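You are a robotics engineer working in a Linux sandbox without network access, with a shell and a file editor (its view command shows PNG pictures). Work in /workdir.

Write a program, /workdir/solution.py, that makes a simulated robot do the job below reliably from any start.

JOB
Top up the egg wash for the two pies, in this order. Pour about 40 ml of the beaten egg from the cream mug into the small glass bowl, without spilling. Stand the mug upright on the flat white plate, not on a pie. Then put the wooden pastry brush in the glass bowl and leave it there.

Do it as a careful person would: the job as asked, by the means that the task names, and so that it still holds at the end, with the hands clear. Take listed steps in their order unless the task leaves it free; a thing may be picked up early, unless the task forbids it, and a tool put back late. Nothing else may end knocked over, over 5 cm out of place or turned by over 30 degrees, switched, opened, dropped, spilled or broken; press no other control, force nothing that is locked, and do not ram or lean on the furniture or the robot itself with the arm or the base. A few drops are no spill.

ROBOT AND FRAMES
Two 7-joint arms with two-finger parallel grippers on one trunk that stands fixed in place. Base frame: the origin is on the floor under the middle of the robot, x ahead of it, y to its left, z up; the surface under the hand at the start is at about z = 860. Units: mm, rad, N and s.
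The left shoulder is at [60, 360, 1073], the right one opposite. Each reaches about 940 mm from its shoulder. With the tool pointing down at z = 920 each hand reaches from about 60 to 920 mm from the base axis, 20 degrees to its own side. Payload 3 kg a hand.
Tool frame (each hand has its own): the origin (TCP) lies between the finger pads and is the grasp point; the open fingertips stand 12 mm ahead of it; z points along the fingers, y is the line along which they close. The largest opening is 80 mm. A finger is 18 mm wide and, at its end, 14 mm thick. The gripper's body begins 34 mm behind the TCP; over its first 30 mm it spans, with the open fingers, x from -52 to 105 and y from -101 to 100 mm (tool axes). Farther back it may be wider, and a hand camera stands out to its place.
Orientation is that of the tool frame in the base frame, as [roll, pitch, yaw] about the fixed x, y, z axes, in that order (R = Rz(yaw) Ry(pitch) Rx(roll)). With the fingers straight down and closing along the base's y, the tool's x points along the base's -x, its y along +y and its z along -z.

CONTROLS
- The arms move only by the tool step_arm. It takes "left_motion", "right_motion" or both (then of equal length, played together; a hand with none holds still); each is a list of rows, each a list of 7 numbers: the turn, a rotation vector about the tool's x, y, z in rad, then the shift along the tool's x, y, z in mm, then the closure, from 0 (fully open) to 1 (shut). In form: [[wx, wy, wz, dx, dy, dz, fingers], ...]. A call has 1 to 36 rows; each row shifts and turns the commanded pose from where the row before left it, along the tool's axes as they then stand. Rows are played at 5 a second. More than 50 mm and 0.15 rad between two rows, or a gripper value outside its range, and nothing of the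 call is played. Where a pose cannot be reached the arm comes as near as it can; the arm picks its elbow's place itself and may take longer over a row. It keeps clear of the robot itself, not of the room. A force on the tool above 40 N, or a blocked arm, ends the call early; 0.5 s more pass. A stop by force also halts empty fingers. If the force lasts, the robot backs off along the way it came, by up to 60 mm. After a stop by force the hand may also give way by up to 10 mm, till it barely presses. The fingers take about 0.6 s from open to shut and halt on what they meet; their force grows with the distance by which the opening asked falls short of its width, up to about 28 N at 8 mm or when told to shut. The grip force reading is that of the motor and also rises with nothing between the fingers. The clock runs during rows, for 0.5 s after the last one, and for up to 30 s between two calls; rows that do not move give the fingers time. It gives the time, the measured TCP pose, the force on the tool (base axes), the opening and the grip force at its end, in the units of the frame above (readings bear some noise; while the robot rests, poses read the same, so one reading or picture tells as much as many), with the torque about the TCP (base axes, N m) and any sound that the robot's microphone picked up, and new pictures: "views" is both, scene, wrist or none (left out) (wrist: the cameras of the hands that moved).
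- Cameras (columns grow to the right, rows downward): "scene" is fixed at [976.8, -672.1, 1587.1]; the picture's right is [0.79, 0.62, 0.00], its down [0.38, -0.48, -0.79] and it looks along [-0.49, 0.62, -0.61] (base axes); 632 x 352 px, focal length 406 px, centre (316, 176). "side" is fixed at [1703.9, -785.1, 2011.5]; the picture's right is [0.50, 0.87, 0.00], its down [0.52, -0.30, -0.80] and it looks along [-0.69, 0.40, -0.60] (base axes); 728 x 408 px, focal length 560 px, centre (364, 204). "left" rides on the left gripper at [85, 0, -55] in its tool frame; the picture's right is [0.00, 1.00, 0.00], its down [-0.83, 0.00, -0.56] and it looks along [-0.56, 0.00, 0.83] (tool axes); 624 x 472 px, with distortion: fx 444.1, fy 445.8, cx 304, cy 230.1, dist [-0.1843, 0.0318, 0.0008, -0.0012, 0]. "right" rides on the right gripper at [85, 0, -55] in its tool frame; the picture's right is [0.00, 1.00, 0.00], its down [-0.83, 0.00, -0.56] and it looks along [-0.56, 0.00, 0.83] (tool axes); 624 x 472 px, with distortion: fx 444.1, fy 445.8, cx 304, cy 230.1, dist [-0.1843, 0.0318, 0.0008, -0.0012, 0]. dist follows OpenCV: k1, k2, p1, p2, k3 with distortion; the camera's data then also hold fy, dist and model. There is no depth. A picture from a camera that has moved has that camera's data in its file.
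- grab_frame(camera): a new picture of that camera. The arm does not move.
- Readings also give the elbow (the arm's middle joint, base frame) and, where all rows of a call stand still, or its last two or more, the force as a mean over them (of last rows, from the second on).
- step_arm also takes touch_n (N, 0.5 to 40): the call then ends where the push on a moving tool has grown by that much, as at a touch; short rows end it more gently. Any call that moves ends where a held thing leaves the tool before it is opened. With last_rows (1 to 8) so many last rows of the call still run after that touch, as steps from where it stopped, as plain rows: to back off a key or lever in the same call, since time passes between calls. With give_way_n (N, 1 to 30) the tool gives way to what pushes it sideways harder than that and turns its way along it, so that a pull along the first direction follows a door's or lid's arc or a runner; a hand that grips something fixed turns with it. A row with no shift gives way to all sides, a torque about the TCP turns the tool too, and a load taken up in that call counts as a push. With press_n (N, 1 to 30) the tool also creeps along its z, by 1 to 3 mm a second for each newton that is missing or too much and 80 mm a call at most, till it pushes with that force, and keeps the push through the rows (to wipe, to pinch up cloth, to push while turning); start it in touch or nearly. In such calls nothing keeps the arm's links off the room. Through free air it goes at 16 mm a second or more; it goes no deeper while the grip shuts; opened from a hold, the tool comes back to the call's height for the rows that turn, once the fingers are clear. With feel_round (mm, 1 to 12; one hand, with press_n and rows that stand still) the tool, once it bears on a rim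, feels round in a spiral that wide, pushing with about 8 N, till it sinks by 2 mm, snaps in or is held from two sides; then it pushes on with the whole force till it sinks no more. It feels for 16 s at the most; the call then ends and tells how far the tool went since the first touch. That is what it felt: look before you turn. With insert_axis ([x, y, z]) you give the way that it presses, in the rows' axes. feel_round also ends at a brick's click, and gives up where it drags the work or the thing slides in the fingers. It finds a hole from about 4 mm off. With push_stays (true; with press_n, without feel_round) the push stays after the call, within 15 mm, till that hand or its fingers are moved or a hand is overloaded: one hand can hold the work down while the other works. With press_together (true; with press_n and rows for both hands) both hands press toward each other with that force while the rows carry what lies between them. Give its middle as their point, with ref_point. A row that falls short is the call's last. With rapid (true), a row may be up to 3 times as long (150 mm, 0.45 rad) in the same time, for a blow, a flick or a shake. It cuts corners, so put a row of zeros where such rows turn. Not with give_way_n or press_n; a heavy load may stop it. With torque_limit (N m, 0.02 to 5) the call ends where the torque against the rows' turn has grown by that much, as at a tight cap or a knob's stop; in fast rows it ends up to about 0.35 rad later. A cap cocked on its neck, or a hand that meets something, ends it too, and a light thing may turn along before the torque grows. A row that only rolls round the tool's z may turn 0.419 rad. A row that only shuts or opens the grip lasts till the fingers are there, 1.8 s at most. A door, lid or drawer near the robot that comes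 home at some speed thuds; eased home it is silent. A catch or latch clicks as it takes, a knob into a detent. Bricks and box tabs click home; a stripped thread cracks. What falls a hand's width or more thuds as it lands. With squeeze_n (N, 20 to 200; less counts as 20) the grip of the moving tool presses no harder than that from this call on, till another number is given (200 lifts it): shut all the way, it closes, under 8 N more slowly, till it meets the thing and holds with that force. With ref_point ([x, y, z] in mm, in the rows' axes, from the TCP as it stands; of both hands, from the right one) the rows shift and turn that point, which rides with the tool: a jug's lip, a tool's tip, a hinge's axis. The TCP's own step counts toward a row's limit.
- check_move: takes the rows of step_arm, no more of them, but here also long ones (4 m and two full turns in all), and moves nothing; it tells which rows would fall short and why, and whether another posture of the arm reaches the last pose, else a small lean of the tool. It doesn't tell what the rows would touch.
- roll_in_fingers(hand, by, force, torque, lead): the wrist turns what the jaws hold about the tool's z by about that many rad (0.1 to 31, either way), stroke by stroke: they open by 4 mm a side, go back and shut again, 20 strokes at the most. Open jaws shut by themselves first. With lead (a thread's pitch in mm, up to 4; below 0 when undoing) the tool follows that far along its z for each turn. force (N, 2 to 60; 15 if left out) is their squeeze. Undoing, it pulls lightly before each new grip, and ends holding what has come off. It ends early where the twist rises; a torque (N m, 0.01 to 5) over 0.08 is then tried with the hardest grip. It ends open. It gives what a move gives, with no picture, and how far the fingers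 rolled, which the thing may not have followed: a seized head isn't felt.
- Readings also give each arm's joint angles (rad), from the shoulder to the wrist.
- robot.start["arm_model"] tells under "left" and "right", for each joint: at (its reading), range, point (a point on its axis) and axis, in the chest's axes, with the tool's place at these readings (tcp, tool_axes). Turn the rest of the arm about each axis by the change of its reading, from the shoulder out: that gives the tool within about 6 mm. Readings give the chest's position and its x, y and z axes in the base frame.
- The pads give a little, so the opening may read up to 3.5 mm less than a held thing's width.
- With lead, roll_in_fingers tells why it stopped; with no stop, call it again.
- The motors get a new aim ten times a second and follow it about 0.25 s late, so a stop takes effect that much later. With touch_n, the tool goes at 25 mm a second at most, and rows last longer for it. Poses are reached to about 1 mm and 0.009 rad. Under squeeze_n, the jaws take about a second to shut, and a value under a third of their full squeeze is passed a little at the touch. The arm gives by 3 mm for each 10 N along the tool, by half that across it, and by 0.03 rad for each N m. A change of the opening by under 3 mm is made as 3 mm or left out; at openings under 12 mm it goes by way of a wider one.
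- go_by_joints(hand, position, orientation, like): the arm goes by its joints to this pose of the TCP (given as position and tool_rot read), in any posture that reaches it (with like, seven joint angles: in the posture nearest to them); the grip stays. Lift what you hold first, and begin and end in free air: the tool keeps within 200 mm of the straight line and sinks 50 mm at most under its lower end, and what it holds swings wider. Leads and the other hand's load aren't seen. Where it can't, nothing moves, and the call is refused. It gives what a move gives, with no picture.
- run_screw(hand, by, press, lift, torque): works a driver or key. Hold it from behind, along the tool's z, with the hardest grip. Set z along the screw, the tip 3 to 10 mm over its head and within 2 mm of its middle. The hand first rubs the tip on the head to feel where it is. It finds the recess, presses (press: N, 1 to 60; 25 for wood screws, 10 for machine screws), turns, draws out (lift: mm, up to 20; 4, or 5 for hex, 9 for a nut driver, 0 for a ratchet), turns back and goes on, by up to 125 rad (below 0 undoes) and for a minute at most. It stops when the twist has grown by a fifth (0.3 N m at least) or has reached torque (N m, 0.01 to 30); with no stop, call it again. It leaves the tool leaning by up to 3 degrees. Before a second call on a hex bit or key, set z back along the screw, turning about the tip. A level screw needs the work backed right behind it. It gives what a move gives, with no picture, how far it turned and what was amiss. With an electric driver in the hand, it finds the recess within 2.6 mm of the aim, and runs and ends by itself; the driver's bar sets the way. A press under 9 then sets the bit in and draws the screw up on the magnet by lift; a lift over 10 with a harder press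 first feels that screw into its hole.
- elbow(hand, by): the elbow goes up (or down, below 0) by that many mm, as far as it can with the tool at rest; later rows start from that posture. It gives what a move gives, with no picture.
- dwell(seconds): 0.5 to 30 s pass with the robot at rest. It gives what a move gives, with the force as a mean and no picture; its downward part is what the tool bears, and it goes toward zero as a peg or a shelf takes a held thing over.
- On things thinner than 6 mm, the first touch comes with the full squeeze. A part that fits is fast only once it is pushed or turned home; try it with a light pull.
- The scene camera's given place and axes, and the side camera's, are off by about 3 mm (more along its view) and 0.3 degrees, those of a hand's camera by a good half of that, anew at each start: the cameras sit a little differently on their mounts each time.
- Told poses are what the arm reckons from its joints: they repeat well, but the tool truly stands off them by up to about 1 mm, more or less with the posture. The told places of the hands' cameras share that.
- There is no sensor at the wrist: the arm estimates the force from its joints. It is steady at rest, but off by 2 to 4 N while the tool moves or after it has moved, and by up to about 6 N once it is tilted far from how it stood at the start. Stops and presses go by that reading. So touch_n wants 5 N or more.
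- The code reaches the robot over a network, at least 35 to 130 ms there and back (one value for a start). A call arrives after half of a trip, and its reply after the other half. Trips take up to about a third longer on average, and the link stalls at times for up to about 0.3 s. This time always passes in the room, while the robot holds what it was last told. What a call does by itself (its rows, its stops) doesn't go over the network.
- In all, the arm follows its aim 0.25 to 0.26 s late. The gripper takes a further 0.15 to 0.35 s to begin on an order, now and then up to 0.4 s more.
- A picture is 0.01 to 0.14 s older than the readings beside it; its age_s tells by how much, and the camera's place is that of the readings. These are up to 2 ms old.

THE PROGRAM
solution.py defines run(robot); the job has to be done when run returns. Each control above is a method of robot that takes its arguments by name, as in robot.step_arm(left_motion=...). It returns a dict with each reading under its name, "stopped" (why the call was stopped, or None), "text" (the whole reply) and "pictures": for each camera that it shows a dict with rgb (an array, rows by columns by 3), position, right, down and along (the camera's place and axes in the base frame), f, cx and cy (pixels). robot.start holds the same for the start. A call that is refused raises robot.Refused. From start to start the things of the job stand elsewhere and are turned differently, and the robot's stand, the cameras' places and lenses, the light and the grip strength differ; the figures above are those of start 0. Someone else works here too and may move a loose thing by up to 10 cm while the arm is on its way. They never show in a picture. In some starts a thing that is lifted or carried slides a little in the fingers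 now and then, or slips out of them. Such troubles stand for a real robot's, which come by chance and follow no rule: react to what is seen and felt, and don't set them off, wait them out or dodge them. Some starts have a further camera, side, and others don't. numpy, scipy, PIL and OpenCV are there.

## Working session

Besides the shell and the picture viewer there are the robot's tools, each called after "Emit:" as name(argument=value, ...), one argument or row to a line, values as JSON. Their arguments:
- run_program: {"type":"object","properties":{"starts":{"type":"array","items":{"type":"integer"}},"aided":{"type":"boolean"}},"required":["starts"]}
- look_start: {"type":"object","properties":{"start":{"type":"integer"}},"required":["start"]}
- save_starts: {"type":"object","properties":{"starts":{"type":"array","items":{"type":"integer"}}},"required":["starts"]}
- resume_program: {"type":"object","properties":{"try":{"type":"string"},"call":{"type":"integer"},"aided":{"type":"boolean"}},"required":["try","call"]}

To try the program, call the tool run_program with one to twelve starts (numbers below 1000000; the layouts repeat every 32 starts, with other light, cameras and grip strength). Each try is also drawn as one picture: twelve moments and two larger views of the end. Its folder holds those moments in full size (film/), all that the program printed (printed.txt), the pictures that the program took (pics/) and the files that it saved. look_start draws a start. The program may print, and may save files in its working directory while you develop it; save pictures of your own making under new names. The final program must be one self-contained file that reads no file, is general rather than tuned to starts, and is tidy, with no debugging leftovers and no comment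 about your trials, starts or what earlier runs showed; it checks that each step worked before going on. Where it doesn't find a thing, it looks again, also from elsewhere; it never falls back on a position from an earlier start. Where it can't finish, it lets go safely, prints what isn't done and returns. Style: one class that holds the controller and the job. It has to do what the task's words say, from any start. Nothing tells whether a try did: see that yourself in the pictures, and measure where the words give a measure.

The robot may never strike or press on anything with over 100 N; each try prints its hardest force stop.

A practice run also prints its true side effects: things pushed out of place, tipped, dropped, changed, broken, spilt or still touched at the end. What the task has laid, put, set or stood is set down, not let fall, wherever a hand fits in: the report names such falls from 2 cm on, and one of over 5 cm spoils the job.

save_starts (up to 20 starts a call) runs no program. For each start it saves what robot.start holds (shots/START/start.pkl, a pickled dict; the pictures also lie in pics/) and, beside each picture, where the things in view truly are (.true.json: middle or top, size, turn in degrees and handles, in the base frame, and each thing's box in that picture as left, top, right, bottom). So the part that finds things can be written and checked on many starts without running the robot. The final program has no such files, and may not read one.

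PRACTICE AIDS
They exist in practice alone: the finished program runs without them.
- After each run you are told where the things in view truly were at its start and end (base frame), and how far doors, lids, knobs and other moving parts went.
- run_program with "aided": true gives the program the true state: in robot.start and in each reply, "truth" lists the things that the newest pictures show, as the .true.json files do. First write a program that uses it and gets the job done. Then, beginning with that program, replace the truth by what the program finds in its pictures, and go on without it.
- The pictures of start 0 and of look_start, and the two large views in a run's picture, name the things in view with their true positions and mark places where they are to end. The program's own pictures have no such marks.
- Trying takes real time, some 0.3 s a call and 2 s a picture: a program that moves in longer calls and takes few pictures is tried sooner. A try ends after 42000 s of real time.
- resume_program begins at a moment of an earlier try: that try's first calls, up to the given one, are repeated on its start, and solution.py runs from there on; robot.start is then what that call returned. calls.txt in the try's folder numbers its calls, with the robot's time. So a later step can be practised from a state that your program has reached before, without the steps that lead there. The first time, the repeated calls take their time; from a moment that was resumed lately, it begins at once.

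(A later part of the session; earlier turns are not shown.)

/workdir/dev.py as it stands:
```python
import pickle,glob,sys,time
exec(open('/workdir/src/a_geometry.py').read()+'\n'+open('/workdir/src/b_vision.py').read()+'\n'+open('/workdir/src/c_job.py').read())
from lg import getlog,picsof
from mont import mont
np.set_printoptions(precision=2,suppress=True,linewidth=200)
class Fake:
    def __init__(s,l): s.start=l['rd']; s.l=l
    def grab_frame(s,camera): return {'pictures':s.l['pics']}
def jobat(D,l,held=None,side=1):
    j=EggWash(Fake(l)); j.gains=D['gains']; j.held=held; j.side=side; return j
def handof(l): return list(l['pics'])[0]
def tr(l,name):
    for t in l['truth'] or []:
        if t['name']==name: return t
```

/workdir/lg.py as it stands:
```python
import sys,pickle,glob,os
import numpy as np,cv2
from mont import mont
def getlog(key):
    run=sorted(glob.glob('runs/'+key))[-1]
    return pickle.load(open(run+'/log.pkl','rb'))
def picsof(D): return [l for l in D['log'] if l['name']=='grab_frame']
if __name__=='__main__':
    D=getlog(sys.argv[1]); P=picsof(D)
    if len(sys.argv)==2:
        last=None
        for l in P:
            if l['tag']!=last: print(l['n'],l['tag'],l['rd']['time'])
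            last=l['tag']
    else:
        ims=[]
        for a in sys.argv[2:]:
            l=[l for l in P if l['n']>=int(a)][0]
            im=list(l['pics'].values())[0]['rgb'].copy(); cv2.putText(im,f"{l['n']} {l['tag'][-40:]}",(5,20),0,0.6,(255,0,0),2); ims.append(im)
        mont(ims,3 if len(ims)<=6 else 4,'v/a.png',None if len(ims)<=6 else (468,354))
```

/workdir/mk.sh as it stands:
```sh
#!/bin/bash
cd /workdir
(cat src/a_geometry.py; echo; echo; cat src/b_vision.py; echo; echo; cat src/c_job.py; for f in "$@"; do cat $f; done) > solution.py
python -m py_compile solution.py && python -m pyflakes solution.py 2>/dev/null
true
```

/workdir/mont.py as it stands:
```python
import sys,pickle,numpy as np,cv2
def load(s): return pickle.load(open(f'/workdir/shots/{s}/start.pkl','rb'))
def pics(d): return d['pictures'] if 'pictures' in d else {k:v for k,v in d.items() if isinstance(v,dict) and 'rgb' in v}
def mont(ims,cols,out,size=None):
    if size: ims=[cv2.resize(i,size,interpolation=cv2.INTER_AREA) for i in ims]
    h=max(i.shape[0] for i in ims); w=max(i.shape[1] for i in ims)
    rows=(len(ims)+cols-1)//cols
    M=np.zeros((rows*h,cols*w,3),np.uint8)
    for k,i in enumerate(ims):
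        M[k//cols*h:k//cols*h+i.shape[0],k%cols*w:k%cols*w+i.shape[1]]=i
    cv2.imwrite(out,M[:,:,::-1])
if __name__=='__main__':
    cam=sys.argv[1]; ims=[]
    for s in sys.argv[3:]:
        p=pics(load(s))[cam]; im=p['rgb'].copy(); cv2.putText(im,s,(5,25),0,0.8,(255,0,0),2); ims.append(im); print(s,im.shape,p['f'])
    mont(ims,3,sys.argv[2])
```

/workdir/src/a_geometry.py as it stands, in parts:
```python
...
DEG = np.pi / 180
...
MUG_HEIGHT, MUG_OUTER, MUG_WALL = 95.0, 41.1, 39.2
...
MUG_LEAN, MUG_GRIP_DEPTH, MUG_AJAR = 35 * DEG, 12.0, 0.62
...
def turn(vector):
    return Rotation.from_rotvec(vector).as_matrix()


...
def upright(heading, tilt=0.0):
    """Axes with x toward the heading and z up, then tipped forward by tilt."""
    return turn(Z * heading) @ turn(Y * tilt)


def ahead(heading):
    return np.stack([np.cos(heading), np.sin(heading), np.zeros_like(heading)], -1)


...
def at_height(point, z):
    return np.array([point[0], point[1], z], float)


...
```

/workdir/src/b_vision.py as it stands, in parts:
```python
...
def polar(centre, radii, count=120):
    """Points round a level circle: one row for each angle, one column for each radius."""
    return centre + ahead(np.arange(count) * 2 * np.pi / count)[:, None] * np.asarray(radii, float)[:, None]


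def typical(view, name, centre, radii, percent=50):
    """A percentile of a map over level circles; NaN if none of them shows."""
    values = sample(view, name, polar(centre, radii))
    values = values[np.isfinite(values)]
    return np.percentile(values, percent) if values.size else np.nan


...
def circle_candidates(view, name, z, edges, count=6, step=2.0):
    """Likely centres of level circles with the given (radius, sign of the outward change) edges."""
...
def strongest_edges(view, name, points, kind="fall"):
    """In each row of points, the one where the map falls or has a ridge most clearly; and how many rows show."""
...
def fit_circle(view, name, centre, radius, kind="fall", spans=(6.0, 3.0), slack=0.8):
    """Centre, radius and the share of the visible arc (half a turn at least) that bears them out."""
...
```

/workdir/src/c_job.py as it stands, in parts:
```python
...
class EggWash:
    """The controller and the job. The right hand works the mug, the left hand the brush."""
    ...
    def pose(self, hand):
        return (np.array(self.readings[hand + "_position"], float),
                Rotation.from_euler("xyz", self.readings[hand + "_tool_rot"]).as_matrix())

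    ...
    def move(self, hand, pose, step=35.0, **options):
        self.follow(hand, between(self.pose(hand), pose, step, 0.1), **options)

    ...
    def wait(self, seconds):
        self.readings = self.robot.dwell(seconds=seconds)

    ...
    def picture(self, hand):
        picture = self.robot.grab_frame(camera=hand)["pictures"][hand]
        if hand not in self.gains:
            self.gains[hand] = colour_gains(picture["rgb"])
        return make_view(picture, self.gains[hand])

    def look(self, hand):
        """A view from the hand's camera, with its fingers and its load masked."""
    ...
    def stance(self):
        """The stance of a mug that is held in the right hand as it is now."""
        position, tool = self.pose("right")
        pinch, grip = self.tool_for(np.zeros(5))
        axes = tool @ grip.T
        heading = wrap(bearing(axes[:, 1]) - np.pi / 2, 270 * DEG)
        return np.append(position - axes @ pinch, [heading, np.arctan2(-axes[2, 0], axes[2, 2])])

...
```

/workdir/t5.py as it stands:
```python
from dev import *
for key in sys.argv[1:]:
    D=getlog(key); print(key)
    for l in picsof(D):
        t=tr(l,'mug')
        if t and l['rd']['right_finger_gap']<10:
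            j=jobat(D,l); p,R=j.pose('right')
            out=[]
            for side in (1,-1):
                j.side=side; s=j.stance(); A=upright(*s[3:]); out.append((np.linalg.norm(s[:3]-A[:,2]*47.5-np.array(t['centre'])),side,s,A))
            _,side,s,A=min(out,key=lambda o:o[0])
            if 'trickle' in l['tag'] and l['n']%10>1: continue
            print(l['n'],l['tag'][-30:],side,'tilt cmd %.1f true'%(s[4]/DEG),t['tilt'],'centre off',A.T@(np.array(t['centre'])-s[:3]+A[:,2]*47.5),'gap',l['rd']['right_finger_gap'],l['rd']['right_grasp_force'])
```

```bash
cd /workdir; python ev.py 022 2>&1 | cut -c1-170; python lg.py 022_start37 | head -30
```

```text
== runs/022_start30
   28 pool [422.7 116.3 881.6] 0.0 -0.8600000000000136 96.05776851092547 
   73 pool [422.4 116.1 889.6] 45.848007999997854 -0.8600000000000136 96.05776851092547  tilt 73.7 real 73.9 amount 38.0
   94 top level [424.  116.2 889.7] 46.540857999998 
== runs/022_start31
   28 pool [419.9 116.9 880.6] 0.0 0.10000000000002274 97.87430592070586 
   71 pool [420.2 116.8 888.1] 40.04251399999831 0.10000000000002274 97.87430592070586  tilt 72.7 real 72.7 amount 37.5
   92 top level [421.9 114.1 887.9] 39.2685139999983 
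== runs/022_start32
   28 pool [469.2 118.7 880.2] 0.0 1.3799999999998818 108.48188349945737 
   69 pool [469.1 118.7 887.4] 38.07467599999889 1.3799999999998818 108.48188349945737  tilt 70.0 real 70.2 amount 38.5
   93 top level [471.7 115.9 887.3] 37.19806599999828 
== runs/022_start33
   28 pool [370.5 165.9 881. ] 0.0 -0.2400000000000091 81.11387440882305 
   73 pool [370.6 166.1 887.8] 37.19374399999864 -0.2400000000000091 81.11387440882305  tilt 76.3 real 76.2 amount 37.9
   94 top level [371.3 164.8 887.7] 36.30008199999802 
== runs/022_start36
   27 pool [419.9 115.9 879.8] 0.0 0.6599999999999682 83.93361015794842 
   68 pool [420.  116.4 886.9] 36.76092799999826 0.6599999999999682 83.93361015794842  tilt 74.1 real 74.2 amount 37.5
   89 top level [419.2 114.3 887.8] 42.01815199999834 
== runs/022_start37
== runs/022_start38
  slide 27 pour/home_in/look mug [-1.93 -0.99  5.74] 13 6.3
  slide 81 stand_mug/home_in/look mug [-2.53 -0.94 12.57] 5 5.8
   27 pool [469.9 165.6 880.1] 0.0 0.7799999999999727 96.45256236655507 
   76 pool [470.2 165.6 887.2] 37.50967399999854 0.7799999999999727 96.45256236655507  tilt 75.6 real 75.5 amount 38.0
   97 top level [471.9 166.5 886.9] 35.408371999998394 
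== runs/022_start39
  slide 28 pour/home_in/look mug [1.38 0.79 7.16] 8 5.5
   28 pool [472.   66.4 880.7] 0.0 1.5 95.66303945154674 
   79 pool [475.3  66.  886.9] 32.61988999999826 1.5 95.66303945154674  tilt 77.9 real 77.6 amount 18.5
   110 pool [477.3  66.2 888.6] 43.48135999999755 1.5 95.66303945154674  tilt 80.2 real 80.0 amount 41.0
   131 top level [476.5  65.1 888.3] 41.11133599999826 
== runs/022_start40
   27 pool [422.1 118.1 880.2] 0.0 0.2599999999999909 96.2946460418959 
   72 pool [422.1 117.6 887.6] 38.89739599999812 0.2599999999999909 96.2946460418959  tilt 73.8 real 74.0 amount 38.1
   93 top level [419.8 114.4 887.8] 40.16883599999838 
== runs/022_start41
   28 pool [471.2 117.7 880.4] 0.0 -0.03999999999996362 109.9893089321548 
   69 pool [471.2 117.6 887.4] 37.36666399999828 -0.03999999999996362 109.9893089321548  tilt 70.2 real 70.2 amount 37.9
   90 top level [469.6 115.8 887.4] 37.115391999998515 
== runs/022_start42
   27 pool [420.3 118.5 880.6] 0.0 -0.15999999999996817 108.9578326637978 
   68 pool [420.2 119.1 887.5] 36.340199999998134 -0.15999999999996817 108.9578326637978  tilt 70.0 real 69.7 amount 38.2
   89 top level [422.1 116.  887.6] 37.22492999999875 
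== runs/022_start43
   27 pool [470.8 116.1 880.2] 0.0 0.06000000000005912 81.6616775735096 
   76 pool [470.9 115.9 887.5] 38.17315999999807 0.06000000000005912 81.6616775735096  tilt 78.4 real 78.2 amount 37.1
   97 top level [473.9 117.1 887.6] 39.18474399999857 
4 pour/inspect_bowl/search/look 3.3
6 pour/inspect_bowl/home_in/look 5.9
10 pour/search/look 14.0
13 pour/take_mug/search/look 16.7
15 pour/take_mug/home_in/look 19.1
18 pour/take_mug/home_in/search/look 20.7
20 pour/take_mug/home_in/look 22.3
23 pour/take_mug/home_in/search/look 24.0
25 pour/take_mug/home_in/look 25.6
28 pour/take_mug/home_in/search/look 27.4
30 pour/take_mug/home_in/look 29.0
33 pour/take_mug/home_in/search/look 30.7
35 pour/take_mug/home_in/look 32.3
38 pour/take_mug/home_in/search/look 34.0
42 pour/inspect_bowl/search/look 39.4
44 pour/inspect_bowl/home_in/look 42.5
50 pour/search/look 49.7
53 pour/take_mug/search/look 53.0
55 pour/take_mug/home_in/look 54.6
58 pour/take_mug/home_in/search/look 56.2
60 pour/take_mug/home_in/look 57.8
63 pour/take_mug/home_in/search/look 59.5
65 pour/take_mug/home_in/look 61.1
68 pour/take_mug/home_in/search/look 62.8
70 pour/take_mug/home_in/look 64.3
73 pour/take_mug/home_in/search/look 66.0
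75 pour/take_mug/home_in/look 67.6
78 pour/take_mug/home_in/search/look 69.3
82 pour/inspect_bowl/search/look 74.7
84 pour/inspect_bowl/home_in/look 77.0
```

```bash
cd /workdir; python lg.py 022_start37 13 15 18 20 212 214; cat > t6.py <<'E'
from dev import *
D=getlog('022_start37')
print(D['gains'])
for l in picsof(D):
    if 'take_mug' not in l['tag'] or (l['n']>26 and l['n']<200): continue
    j=jobat(D,l); view=j.look('right'); z=955
    print(l['n'],l['tag'])
    for guess in circle_candidates(view, "bright", z, [(MUG_WALL - 2.5, 1), (MUG_WALL + 2.5, -1)])[:2]:
        centre, radius, support = fit_circle(view, "bright", guess, MUG_WALL, "ridge", (5.0, 3.0), 1.0)
        inside = np.arange(4, 34, 3)
        print('  ',centre,np.array([radius,support,typical(view,'warm',centre,[radius]),typical(view,'warm',centre,inside,90),typical(view,'bright',centre,[radius]),typical(view,'bright',centre,inside)]))
E
python t6.py
```

```text
{'left': array([1.  , 1.01, 1.  ]), 'right': array([1.03, 1.01, 0.97])}
13 pour/take_mug/search/look
   [ 376.19 -378.53  955.  ] [37.5   1.    0.06  0.4   5.46  4.52]
   [ 445.76 -212.71  955.  ] [39.07  0.42 -0.    0.01  4.75  4.59]
15 pour/take_mug/home_in/look
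   [ 377.12 -379.01  955.  ] [38.69  0.49  0.04  0.41  5.2   4.56]
   [ 402.86 -425.04  955.  ] [38.86  0.33  0.    0.07  4.82  4.68]
18 pour/take_mug/home_in/search/look
   [ 375.96 -380.6   955.  ] [37.54  1.    0.05  0.41  5.52  4.48]
   [ 440.67 -251.17  955.  ] [35.18  0.59 -0.    0.01  5.29  4.76]
20 pour/take_mug/home_in/look
   [ 376.01 -380.8   955.  ] [37.1   1.    0.05  0.41  5.56  4.56]
   [ 404.9  -426.35  955.  ] [37.67  0.37  0.    0.06  4.84  4.67]
23 pour/take_mug/home_in/search/look
   [ 375.74 -380.58  955.  ] [37.56  1.    0.06  0.41  5.49  4.44]
   [ 440.37 -251.12  955.  ] [35.48  0.57 -0.01  0.01  5.28  4.73]
25 pour/take_mug/home_in/look
   [ 375.64 -380.58  955.  ] [37.13  1.    0.05  0.41  5.55  4.55]
   [ 404.34 -425.88  955.  ] [37.73  0.4   0.    0.06  4.84  4.67]
213 pour/take_mug/search/look
   [ 376.23 -380.62  955.  ] [37.56  1.    0.06  0.41  5.5   4.48]
   [ 440.58 -250.91  955.  ] [35.5   0.55 -0.    0.01  5.3   4.74]
215 pour/take_mug/home_in/look
   [ 376.14 -380.31  955.  ] [37.3   0.57  0.05  0.41  5.49  4.47]
   [ 405.21 -425.6   955.  ] [38.38  0.34  0.    0.06  4.74  4.59]
218 pour/take_mug/look
   [ 374.91 -382.48  955.  ] [36.8   1.    0.05  0.39  5.56  4.62]
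   [ 396.54 -441.76  955.  ] [37.9   0.43  0.    0.01  4.85  4.78]
```

View /workdir/v/a.png

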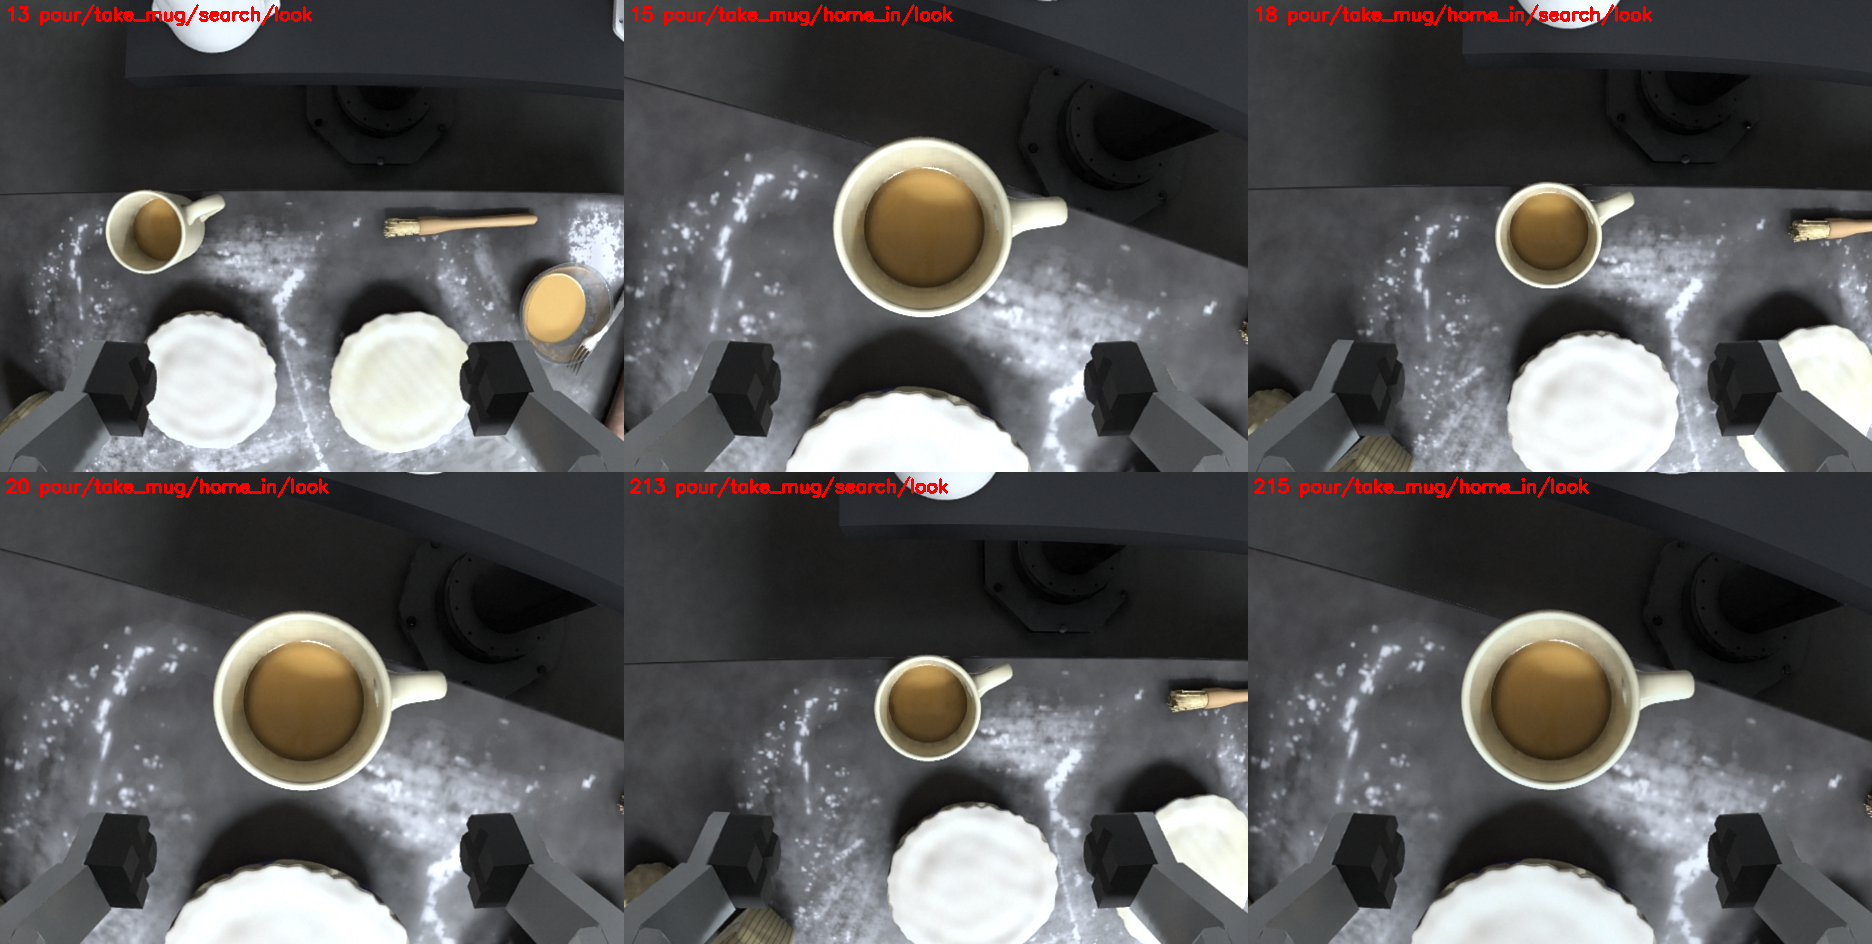

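```bash
cd /workdir; cat > t7.py <<'E'
from dev import *
for run in sorted(glob.glob('runs/01[345]_*')+glob.glob('runs/022_*')):
    D=pickle.load(open(run+'/log.pkl','rb')); out=[]; seen=set()
    for l in picsof(D):
        if l['tag'] in ('pour/take_mug/search/look','pour/take_mug/home_in/look','pour/take_mug/look') and l['tag'] not in seen:
            seen.add(l['tag'])
            t=tr(l,'mug'); a=t['yaw']*DEG; g=at_height(np.array(t['centre'])-15*ahead(np.array(a)),955)
            view=jobat(D,l).look('right')
            c,r,s=fit_circle(view,"bright",g,MUG_WALL,"ridge",(5.0,3.0),1.0)
            _,ro,so=fit_circle(view,"bright",c,r+1.9,spans=(2.0,))
            out+=[r,ro]; pic=l['pics']['right']
    print(run[5:],np.array(out),t['size'],t['foot_top_z'],'f',pic['f'],pic.get('fy'),pic['dist'][:2])
E
python t7.py
```

```text
013_start2 [38.76 40.63 39.24 40.91 39.54 41.14] [116.0, 78.0, 95.0] [860.0, 955.0] f 444.1 445.8 [-0.18  0.03]
013_start3 [38.21 40.15 38.28 39.87 38.26 39.87] [116.0, 78.0, 95.0] [860.0, 955.0] f 444.1 445.8 [-0.18  0.03]
014_start13 [37.94 39.88 38.02 39.62 38.03 39.66] [116.0, 78.0, 95.0] [860.0, 955.0] f 444.1 445.8 [-0.18  0.03]
014_start14 [38.5  40.39 38.9  40.45 38.76 40.44] [116.0, 78.0, 95.0] [860.0, 955.0] f 444.1 445.8 [-0.18  0.03]
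014_start15 [38.25 40.16 38.03 39.59 38.   39.64] [116.0, 78.0, 95.0] [860.0, 955.0] f 444.1 445.8 [-0.18  0.03]
014_start16 [38.08 40.21 38.15 39.76 37.85 39.6 ] [116.0, 78.0, 95.0] [860.0, 955.0] f 444.1 445.8 [-0.18  0.03]
014_start17 [38.2  40.1  38.3  39.91 38.29 39.83] [116.0, 78.0, 95.0] [860.0, 955.0] f 444.1 445.8 [-0.18  0.03]
014_start18 [38.52 40.31 38.98 40.59 39.25 40.72] [116.0, 78.0, 95.0] [860.0, 955.0] f 444.1 445.8 [-0.18  0.03]
014_start19 [38.27 40.44 38.44 40.12 38.28 39.99] [116.0, 78.0, 95.0] [860.0, 955.0] f 444.1 445.8 [-0.18  0.03]
014_start20 [37.94 40.   38.13 39.71 37.82 39.48] [116.0, 78.0, 95.0] [860.0, 955.0] f 444.1 445.8 [-0.18  0.03]
014_start21 [38.24 40.13 38.35 39.91 38.28 39.98] [116.0, 78.0, 95.0] [860.0, 955.0] f 444.1 445.8 [-0.18  0.03]
014_start22 [38.33 40.58 38.53 40.23 38.59 40.12] [116.0, 78.0, 95.0] [860.0, 955.0] f 444.1 445.8 [-0.18  0.03]
015_start16 [38.06 40.2  38.14 39.78 37.85 39.61] [116.0, 78.0, 95.0] [860.0, 955.0] f 444.1 445.8 [-0.18  0.03]
015_start23 [38.64 40.86 39.04 40.66 38.92 40.69] [116.0, 78.0, 95.0] [860.0, 955.0] f 444.1 445.8 [-0.18  0.03]
015_start24 [38.61 40.48 38.89 40.5  38.72 40.35] [116.0, 78.0, 95.0] [860.0, 955.0] f 444.1 445.8 [-0.18  0.03]
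015_start25 [38.38 40.65 38.63 40.3  38.68 40.37] [116.0, 78.0, 95.0] [860.0, 955.0] f 444.1 445.8 [-0.18  0.03]
015_start26 [38.51 40.56 38.64 40.29 38.76 40.39] [116.0, 78.0, 95.0] [860.0, 955.0] f 444.1 445.8 [-0.18  0.03]
015_start27 [38.47 40.39 38.62 40.19 38.36 40.11] [116.0, 78.0, 95.0] [860.0, 955.0] f 444.1 445.8 [-0.18  0.03]
015_start28 [38.22 40.1  38.33 39.89 38.1  39.71] [116.0, 78.0, 95.0] [860.0, 955.0] f 444.1 445.8 [-0.18  0.03]
015_start29 [37.89 39.74 38.08 39.67 37.81 39.45] [116.0, 78.0, 95.0] [860.0, 955.0] f 444.1 445.8 [-0.18  0.03]
022_start30 [38.37 40.46 38.54 40.14 38.48 40.17] [116.0, 78.0, 95.0] [860.0, 955.0] f 444.1 445.8 [-0.18  0.03]
022_start31 [38.2  40.17 38.27 39.9  38.27 39.87] [116.0, 78.0, 95.0] [860.0, 955.0] f 444.1 445.8 [-0.18  0.03]
022_start32 [38.63 40.57 39.01 40.63 38.89 40.54] [116.0, 78.0, 95.0] [860.0, 955.0] f 444.1 445.8 [-0.18  0.03]
022_start33 [38.34 40.27 38.32 39.87 38.   39.74] [116.0, 78.0, 95.0] [860.0, 955.0] f 444.1 445.8 [-0.18  0.03]
022_start36 [38.05 40.2  37.81 39.51 37.81 39.43] [116.0, 78.0, 95.0] [860.0, 955.0] f 444.1 445.8 [-0.18  0.03]
022_start37 [37.49 39.43 37.13 38.69 36.81 38.53] [116.0, 78.0, 95.0] [860.0, 955.0] f 444.1 445.8 [-0.18  0.03]
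022_start38 [38.09 39.85 38.27 39.85 38.48 39.98] [116.0, 78.0, 95.0] [860.0, 955.0] f 444.1 445.8 [-0.18  0.03]
022_start39 [38.72 40.55 39.5  41.13 39.63 41.28] [116.0, 78.0, 95.0] [860.0, 955.0] f 444.1 445.8 [-0.18  0.03]
022_start40 [38.17 40.04 38.21 39.76 37.99 39.69] [116.0, 78.0, 95.0] [860.0, 955.0] f 444.1 445.8 [-0.18  0.03]
022_start41 [38.01 39.87 37.96 39.52 37.72 39.38] [116.0, 78.0, 95.0] [860.0, 955.0] f 444.1 445.8 [-0.18  0.03]
022_start42 [37.94 39.92 37.84 39.46 37.87 39.39] [116.0, 78.0, 95.0] [860.0, 955.0] f 444.1 445.8 [-0.18  0.03]
022_start43 [38.03 39.96 37.97 39.53 37.71 39.42] [116.0, 78.0, 95.0] [860.0, 955.0] f 444.1 445.8 [-0.18  0.03]
```

```bash
cd /workdir; cut -c1-100 runs/022_start39/notes.txt | grep -vE "amount -" | head -60; python t5.py 022_start39 022_start38; python lg.py 022_start39 22 29 58 68 74 79
```

```text
22 inside 0.226 5.8
28 pool [472.   66.4 880.7] 0.0 1.5 95.66303945154674
29 rim [-0.6 -3.9 -0.3] 0.0
32 base [472.   66.8 880.7] 57.86053020257058
60   t 58.7 tilt 71.9 real 71.6 amount 0.2
62   t 59.6 tilt 72.9 real 73.0 amount 1.2
64   t 60.5 tilt 73.9 real 73.8 amount 3.4
66   t 61.4 tilt 74.9 real 75.2 amount 8.0
68   t 62.3 tilt 75.9 real 75.4 amount 11.6
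70   t 63.2 tilt 76.9 real 77.2 amount 16.1
72   t 64.1 tilt 77.9 real 77.6 amount 18.5
79 pool [475.3  66.  886.9] 32.61988999999826 1.5 95.66303945154674
80 rim [-0.9 -3.7  1. ] 0.0
83 base [476.7  66.1 886.9] 74.8605302025706
85   t 77.8 tilt 75.3 real 75.4 amount 26.3
87   t 78.8 tilt 75.9 real 76.3 amount 24.7
89   t 79.7 tilt 76.7 real 76.4 amount 25.6
91   t 80.6 tilt 77.4 real 77.4 amount 32.6
93   t 81.5 tilt 77.8 real 77.8 amount 32.1
95   t 82.4 tilt 78.2 real 78.3 amount 33.5
97   t 83.3 tilt 78.6 real 78.6 amount 34.7
99   t 84.2 tilt 79.0 real 79.2 amount 35.4
101   t 85.2 tilt 79.4 real 79.2 amount 34.2
103   t 86.0 tilt 79.8 real 80.3 amount 36.7
105   t 87.0 tilt 80.2 real 80.0 amount 41.0
110 pool [477.3  66.2 888.6] 43.48135999999755 1.5 95.66303945154674
111 rim [-0.8 -3.5  0.8] 0.0
116 rim [-0.1 -4.3 -1.2] 0.0
124 end [ 827.9 -171.5  961.5] [ 813.2 -168.   880. ] [ 811.8 -168.4  961.5    6.4    0. ]
131 top level [476.5  65.1 888.3] 41.11133599999826
139 brush gap 11.8 [369.4 -30.2 873.8] [-0.7, -1.1, 0.1]
144 bowl [476.9  66.  887.8]
147 short -0.49615242270658655 [-0.6, -1.5, -1.0]
154 leaning [np.float64(1.5707963267948966), np.float64(1.6057029118347832)]
022_start39
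22 pour/take_mug -1 tilt cmd -0.0 true 0 centre off [ 6.24 14.57 -0.17] gap 5.8 41.7
28 pour/home_in/look -1 tilt cmd 14.8 true 8 centre off [11.49 13.26 -5.39] gap 5.5 41.6
29 pour/measure_sag -1 tilt cmd 14.8 true 8 centre off [11.49 13.26 -5.39] gap 5.5 41.6
40 pour/trickle/look -1 tilt cmd 62.2 true 55 centre off [11.38 13.49 -4.92] gap 5.5 42.2
50 pour/trickle/look -1 tilt cmd 66.8 true 60 centre off [12.16 13.69 -5.03] gap 5.5 41.9
60 pour/trickle/look -1 tilt cmd 71.6 true 65 centre off [10.87 14.19 -5.31] gap 5.5 42.5
70 pour/trickle/look -1 tilt cmd 77.2 true 70 centre off [11.61 13.76 -5.66] gap 5.5 41.9
79 pour/home_in/look -1 tilt cmd 15.1 true 8 centre off [10.66 13.59 -5.73] gap 5.5 42.1
80 pour/measure_sag -1 tilt cmd 15.1 true 8 centre off [10.66 13.59 -5.73] gap 5.5 42.1
91 pour/trickle/look -1 tilt cmd 77.4 true 71 centre off [11.98 13.68 -4.87] gap 5.5 42.2
101 pour/trickle/look -1 tilt cmd 79.2 true 73 centre off [11.79 14.   -5.36] gap 5.5 42.7
110 pour/home_in/look -1 tilt cmd 14.8 true 8 centre off [11.29 14.14 -6.54] gap 5.5 41.8
111 pour/measure_sag -1 tilt cmd 14.8 true 8 centre off [11.29 14.14 -6.54] gap 5.5 41.8
115 stand_mug/home_in/look -1 tilt cmd -0.4 true 10 centre off [13.18 12.34 -8.15] gap 5.2 41.6
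116 stand_mug/measure_sag -1 tilt cmd -0.4 true 10 centre off [13.18 12.34 -8.15] gap 5.2 41.6
022_start38
22 pour/take_mug 1 tilt cmd -0.0 true 0 centre off [  2.18 -15.93  -0.18] gap 6.7 28.8
27 pour/home_in/look 1 tilt cmd 15.2 true 13 centre off [  3.9  -14.55  -6.11] gap 6.3 29.1
28 pour/measure_sag 1 tilt cmd 15.2 true 13 centre off [  3.9  -14.55  -6.11] gap 6.3 29.1
31 pour/trickle/look 1 tilt cmd 57.4 true 55 centre off [  3.64 -14.44  -6.66] gap 6.3 29.0
41 pour/trickle/look 1 tilt cmd 62.6 true 60 centre off [  3.79 -14.81  -5.84] gap 6.3 28.8
51 pour/trickle/look 1 tilt cmd 67.5 true 65 centre off [  4.29 -14.67  -6.18] gap 6.3 28.7
61 pour/trickle/look 1 tilt cmd 72.8 true 70 centre off [  4.39 -15.69  -6.87] gap 6.3 29.2
71 pour/trickle/look 1 tilt cmd 75.5 true 73 centre off [  4.37 -15.2   -5.32] gap 6.3 28.9
76 pour/home_in/look 1 tilt cmd 14.9 true 10 centre off [  5.13 -15.27  -7.12] gap 6.2 28.9
77 pour/measure_sag 1 tilt cmd 14.9 true 10 centre off [  5.13 -15.27  -7.12] gap 6.2 28.9
81 stand_mug/home_in/look 1 tilt cmd -0.2 true 5 centre off [  9.03 -14.25 -17.71] gap 5.8 29.0
82 stand_mug/measure_sag 1 tilt cmd -0.2 true 5 centre off [  8.54 -15.11 -17.71] gap 5.8 29.0
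```

View /workdir/v/a.png

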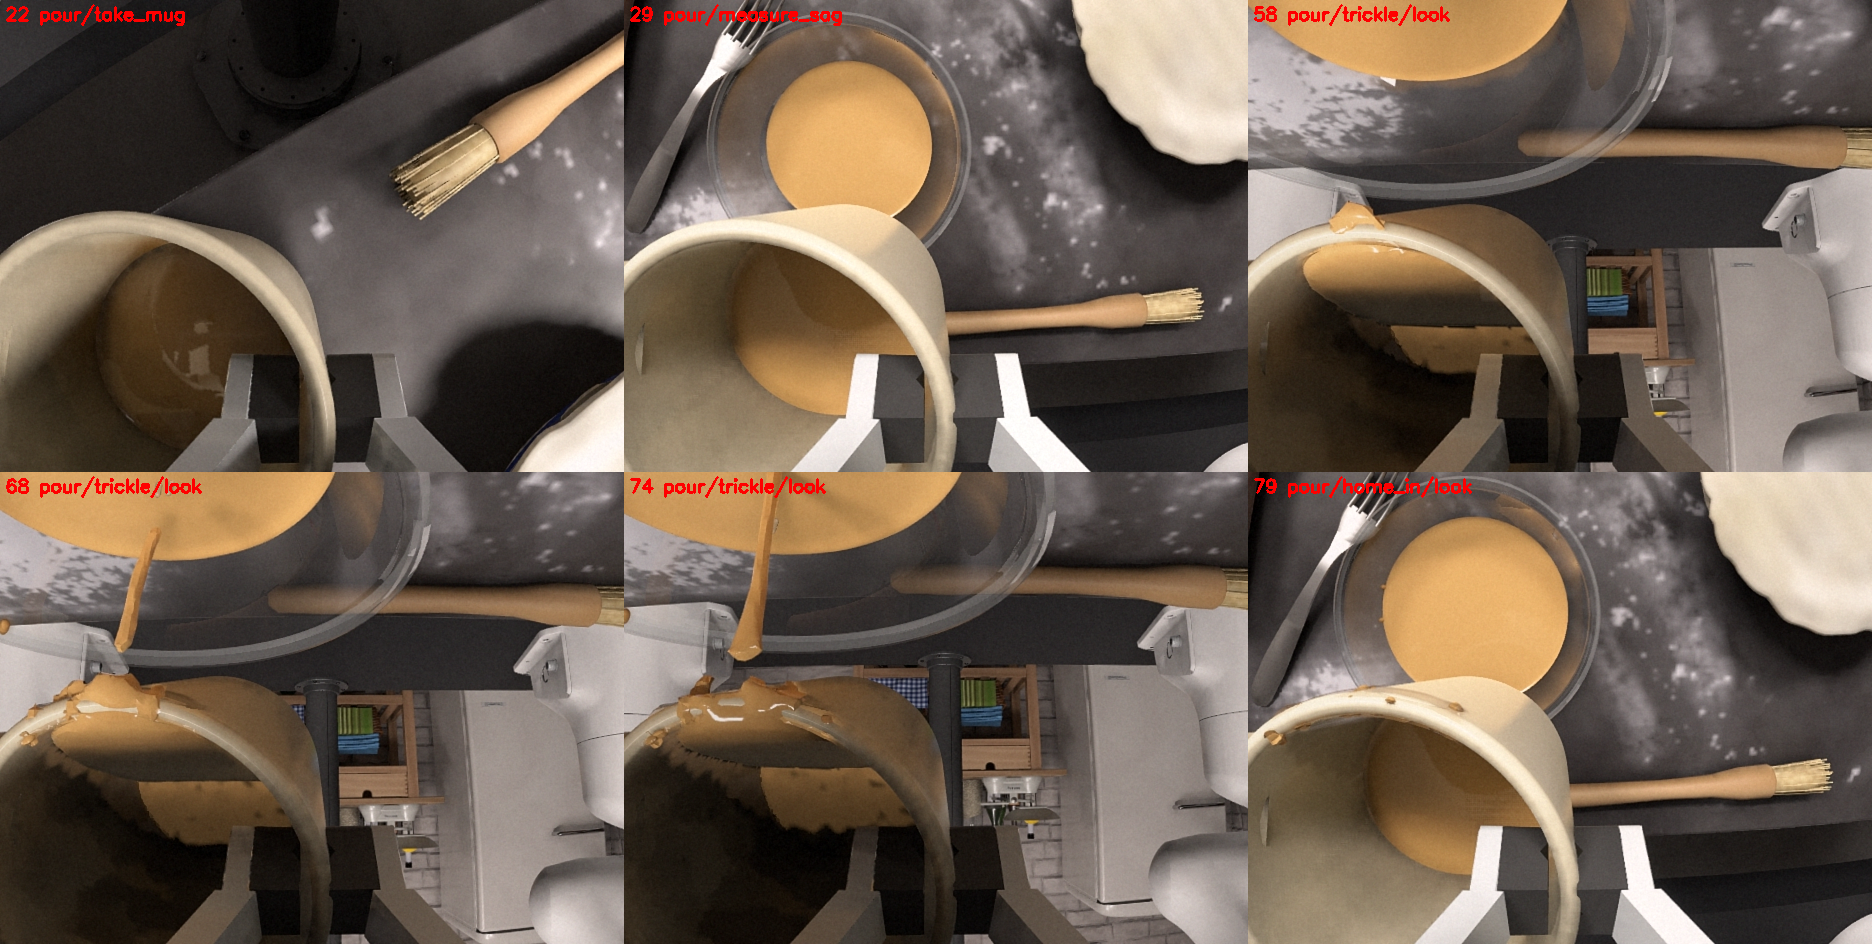

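```bash
cd /workdir; cat > depth.py <<'E'


def note(*a): pass
def run(robot):
    job = EggWash(robot); job.wait(0.5)
    job.closure["right"] = MUG_AJAR
    p, R = job.pose("right"); print(p)
    for k in range(9):
        job.move("right", (at_height(p, 955 - 10 - 2.5 * k), R), 5.0, touch_n=8); st = job.readings["stopped"]
        job.wait(0.5)
        print(round(955 - job.pose("right")[0][2], 1), job.readings["right_ft_force"], job.readings["right_moment"], st)
        if st: break
    robot.grab_frame(camera="scene")
    job.move("right", (p, R), 10.0)
E
./mk.sh depth.py; sed -n '17,22p' runs/022_start39/calls.txt;  sed -n '17,22p' runs/022_start38/calls.txt
```

```text
17 21.1 s step_arm
18 21.1 s grab_frame
19 22.4 s step_arm
20 24.4 s step_arm
21 26.2 s step_arm
22 26.2 s grab_frame
17 22.6 s step_arm
18 22.6 s grab_frame
19 23.9 s step_arm
20 25.9 s step_arm
21 27.5 s step_arm
22 27.6 s grab_frame
```

Emit:
resume_program(
  try="022_start39",
  call=19,
  aided=true,
)

```text
start 39: the program ran to its end; ended at 38 s after 15 calls; force stops 0; side effects: none; picture: runs/023_start39/film.png
truly, at the start (base frame, mm): mug middle [374.0, -242.0, 907.0], turned -132.0 degrees; glass bowl middle [471.0, 67.0, 887.0], turned 90.0 degrees; side plate middle [813.0, -168.0, 870.0], turned 142.0 degrees; pastry brush middle [371.0, -49.0, 869.0], turned -87.0 degrees; meat pie middle [548.0, -122.0, 881.0], turned 90.0 degrees; meat pie middle [547.0, -342.0, 881.0], turned 90.0 degrees; rolling pin middle [659.0, 180.0, 881.0], turned -15.0 degrees; fork middle [491.0, 159.0, 866.0], turned -38.0 degrees
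truly, at the end (base frame, mm): mug middle [374.0, -242.0, 907.0], turned -132.0 degrees; glass bowl middle [471.0, 67.0, 887.0], turned 90.0 degrees; side plate middle [813.0, -168.0, 870.0], turned 142.0 degrees; pastry brush middle [371.0, -49.0, 869.0], turned -87.0 degrees; meat pie middle [548.0, -122.0, 881.0], turned 90.0 degrees; meat pie middle [547.0, -342.0, 881.0], turned 90.0 degrees; fork middle [491.0, 159.0, 866.0], turned -38.0 degrees; flour bag middle [627.0, -571.0, 946.0], turned 134.0 degrees
[ 405.3 -194.7  974.9]
10.0 [-0.3, -2.0, 0.4] [0.24, 0.03, 0.02] None
12.7 [-0.5, -1.6, 0.3] [0.17, -0.01, -0.16] None
14.8 [-0.4, -1.5, 0.3] [0.12, -0.07, -0.23] None
17.9 [-0.1, -1.2, 0.2] [0.13, -0.04, -0.16] None
19.1 [0.6, -1.1, 2.0] [0.11, 0.01, -0.11] None
19.4 [-0.5, -1.5, 0.6] [-0.02, 0.03, -0.13] stopped in row 1 (right hand): the force on the tool changed by as much as was asked; the commanded pose now lies on the row's line, as far along as the tool got
```

Emit:
resume_program(
  try="022_start38",
  call=19,
  aided=true,
)

```text
start 38: the program ran to its end; ended at 39 s after 15 calls; force stops 0; side effects: none; picture: runs/024_start38/film.png
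truly, at the start (base frame, mm): mug middle [376.0, -175.0, 907.0], turned -161.0 degrees; glass bowl middle [471.0, 167.0, 887.0], turned 90.0 degrees; side plate middle [884.0, -57.0, 870.0], turned 37.0 degrees; pastry brush middle [371.0, 51.0, 869.0], turned -87.0 degrees; meat pie middle [547.0, -242.0, 881.0], turned 90.0 degrees; flour bag middle [627.0, -471.0, 946.0], turned 134.0 degrees; fork middle [491.0, 259.0, 866.0], turned -38.0 degrees; rolling pin middle [659.0, 280.0, 881.0], turned -15.0 degrees; meat pie middle [548.0, -22.0, 881.0], turned 90.0 degrees
truly, at the end (base frame, mm): mug middle [376.0, -175.0, 907.0], turned -161.0 degrees; glass bowl middle [471.0, 167.0, 887.0], turned 90.0 degrees; side plate middle [884.0, -57.0, 870.0], turned 37.0 degrees; pastry brush middle [371.0, 51.0, 869.0], turned -87.0 degrees; meat pie middle [547.0, -242.0, 881.0], turned 90.0 degrees; meat pie middle [548.0, -22.0, 881.0], turned 90.0 degrees; flour bag middle [627.0, -471.0, 946.0], turned 134.0 degrees; fork middle [491.0, 259.0, 866.0], turned -38.0 degrees
[ 428.6 -156.3  975. ]
10.7 [1.4, -1.1, 1.2] [0.15, 0.3, 0.11] None
12.0 [1.5, -1.0, 1.3] [0.16, 0.3, 0.12] None
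14.9 [0.3, 0.2, 2.2] [0.14, 0.22, 0.17] None
17.4 [1.9, 0.1, 0.0] [-0.05, 0.26, -0.02] None
19.9 [-0.3, -0.2, 2.9] [0.13, 0.32, 0.07] None
19.6 [1.6, -0.3, 0.2] [-0.03, 0.3, -0.12] stopped in row 1 (right hand): the force on the tool changed by as much as was asked; the commanded pose now lies on the row's line, as far along as the tool got
```

```bash
cd /workdir; cat > t8.py <<'E'
from dev import *
WALL=38.3
def fit(view, rim, axes, pinch, prior, shift=None):
    def placed(shift):
        lean = turn(axes[:, :2] @ shift[3:])
        return pinch + axes @ shift[:3] + lean @ (rim - pinch), lean @ axes
    def crest(shift, span):
        middle, frame = placed(shift)
        points = middle + polar(np.zeros(3), WALL + np.arange(-span, span, 0.1)) @ frame.T
        return strongest_edges(view, "bright", points, "ridge")
    def misfit(shift, points):
        middle, frame = placed(shift)
        rays = points - view["eye"]
        hits = view["eye"] + rays * ((middle - view["eye"]) @ frame[:, 2] / (rays @ frame[:, 2]))[:, None]
        return np.append(np.linalg.norm(hits - middle, axis=1) - WALL, shift / prior)
    shift = np.zeros(5)
    for span in (12.0, 6.0, 3.0):
        points, visible = crest(shift, span)
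        if len(points) < 20: return None
        result = least_squares(misfit, shift, args=(points,), loss="cauchy", f_scale=0.4, x_scale=[1, 1, 1, 0.02, 0.02])
        shift = result.x
    return np.concatenate([shift[:3],shift[3:]/DEG,[np.sum(np.abs(result.fun[:-5]) < 0.6),visible]])
for key in ['022_start39','022_start38','015_start28','015_start16','015_start27','022_start42','022_start30']:
    D=getlog(key); print(key)
    for l in picsof(D):
        t=tr(l,'mug')
        if t and (l['tag']=='pour/take_mug' or 'measure_sag' in l['tag']):
            j=jobat(D,l); p,R=j.pose('right'); out=[]
            for side in (1,-1):
                j.side=side; s=j.stance(); A=upright(*s[3:]); out.append((np.linalg.norm(s[:3]-A[:,2]*47.5-np.array(t['centre'])),side,s,A))
            _,side,s,A=min(out,key=lambda o:o[0])
            c=A.T@(np.array(t['centre'])-s[:3]+A[:,2]*47.5)
            view=j.picture('right')
            f=fit(view,s[:3],A,p,np.array([30,10,30,0.5,1.0]))
            if l['tag']=='pour/take_mug': c0=c; f0=f
            print(l['n'],side,'cmd %3.0f true %3d'%(s[4]/DEG,t['tilt']),'dc',np.round(c-c0,1),'fit',np.round(f,1),'rel',np.round((f-f0)[:5],1))
E
python t8.py
```

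```text
022_start39
22 -1 cmd  -0 true   0 dc [0. 0. 0.] fit [ 4.  -4.9  8.2 -5.1 -4.9 45.  46. ] rel [0. 0. 0. 0. 0.]
29 -1 cmd  15 true   8 dc [ 5.2 -1.3 -5.2] fit [  2.6  -5.3   1.8  -2.8 -10.2  46.   46. ] rel [-1.4 -0.4 -6.4  2.3 -5.3]
80 -1 cmd  15 true   8 dc [ 4.4 -1.  -5.6] fit [ 1.4 -4.5  2.4  0.1 -6.6 45.  45. ] rel [-2.6  0.4 -5.8  5.1 -1.7]
111 -1 cmd  15 true   8 dc [ 5.1 -0.4 -6.4] fit [ 1.5 -4.1  1.7  0.8 -6.2 43.  44. ] rel [-2.5  0.8 -6.5  5.9 -1.3]
116 -1 cmd  -0 true  10 dc [ 6.9 -2.2 -8. ] fit [ 2.9 -5.   0.2  0.4 -9.6 45.  47. ] rel [-1.1 -0.1 -8.1  5.5 -4.7]
022_start38
22 1 cmd  -0 true   0 dc [0. 0. 0.] fit [ 0.7  2.4  1.4  2.2 -2.1 49.  49. ] rel [0. 0. 0. 0. 0.]
28 1 cmd  15 true  13 dc [ 1.7  1.4 -5.9] fit [-0.7  1.4 -2.7  2.8 -1.9 55.  55. ] rel [-1.4 -0.9 -4.1  0.6  0.2]
77 1 cmd  15 true  10 dc [ 2.9  0.7 -6.9] fit [-0.5  0.9 -5.   1.7 -3.5 56.  57. ] rel [-1.1 -1.5 -6.4 -0.5 -1.4]
82 1 cmd  -0 true   5 dc [  6.4   0.8 -17.5] fit [ 1.3  2.4 -9.3  5.2 -4.2 70.  78. ] rel [  0.7   0.1 -10.8   3.   -2.1]
015_start28
22 1 cmd  -0 true   0 dc [0. 0. 0.] fit [ 2.9  5.2  5.5  5.1 -1.9 50.  57. ] rel [0. 0. 0. 0. 0.]
49 1 cmd   0 true   0 dc [0. 0. 0.] fit [  7.1   0.8 -13.2  -2.4 -14.1  50.   73. ] rel [0. 0. 0. 0. 0.]
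56 1 cmd  15 true   8 dc [ 1.6  1.5 -4.2] fit [ 0.5  5.1 -0.9  3.9 -7.  59.  61. ] rel [-6.6  4.4 12.4  6.3  7.1]
113 1 cmd  15 true   8 dc [ 2.4  1.3 -5. ] fit [ 1.1  5.  -1.9  3.  -7.5 57.  58. ] rel [-5.9  4.2 11.4  5.4  6.6]
118 1 cmd  -0 true  10 dc [ 3.6  1.2 -5.2] fit [ 1.2  4.6 -2.9  2.4 -9.6 58.  61. ] rel [-5.9  3.9 10.4  4.8  4.5]
015_start16
22 -1 cmd  -0 true   0 dc [0. 0. 0.] fit [  8.    0.4  -5.6  -3.  -10.   50.   57. ] rel [0. 0. 0. 0. 0.]
29 -1 cmd  15 true  13 dc [ 0.5 -0.7 -6.1] fit [ 3.3 -1.4 -3.  -3.8 -4.5 53.  53. ] rel [-4.8 -1.8  2.6 -0.7  5.4]
76 -1 cmd  15 true   9 dc [ 3.6 -1.3 -8.2] fit [ 3.3 -1.5 -5.2 -2.9 -7.2 55.  55. ] rel [-4.8 -1.9  0.3  0.1  2.7]
81 -1 cmd  -1 true   7 dc [ 4.4 -0.5 -8.5] fit [ 3.4 -0.9 -5.2 -3.4 -7.2 51.  54. ] rel [-4.7 -1.3  0.4 -0.3  2.8]
015_start27Traceback (most recent call last):
  File "/workdir/t8.py", line 36, in <module>
    print(l['n'],side,'cmd %3.0f true %3d'%(s[4]/DEG,t['tilt']),'dc',np.round(c-c0,1),'fit',np.round(f,1),'rel',np.round((f-f0)[:5],1))
                                                                                            ~~~~~~~~^^^^^
    return _wrapfunc(a, 'round', decimals=decimals, out=out)
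    return _wrapit(obj, method, *args, **kwds)
    result = getattr(arr, method)(*args, **kwds)
TypeError: unsupported operand type(s) for *: 'NoneType' and 'float'
```

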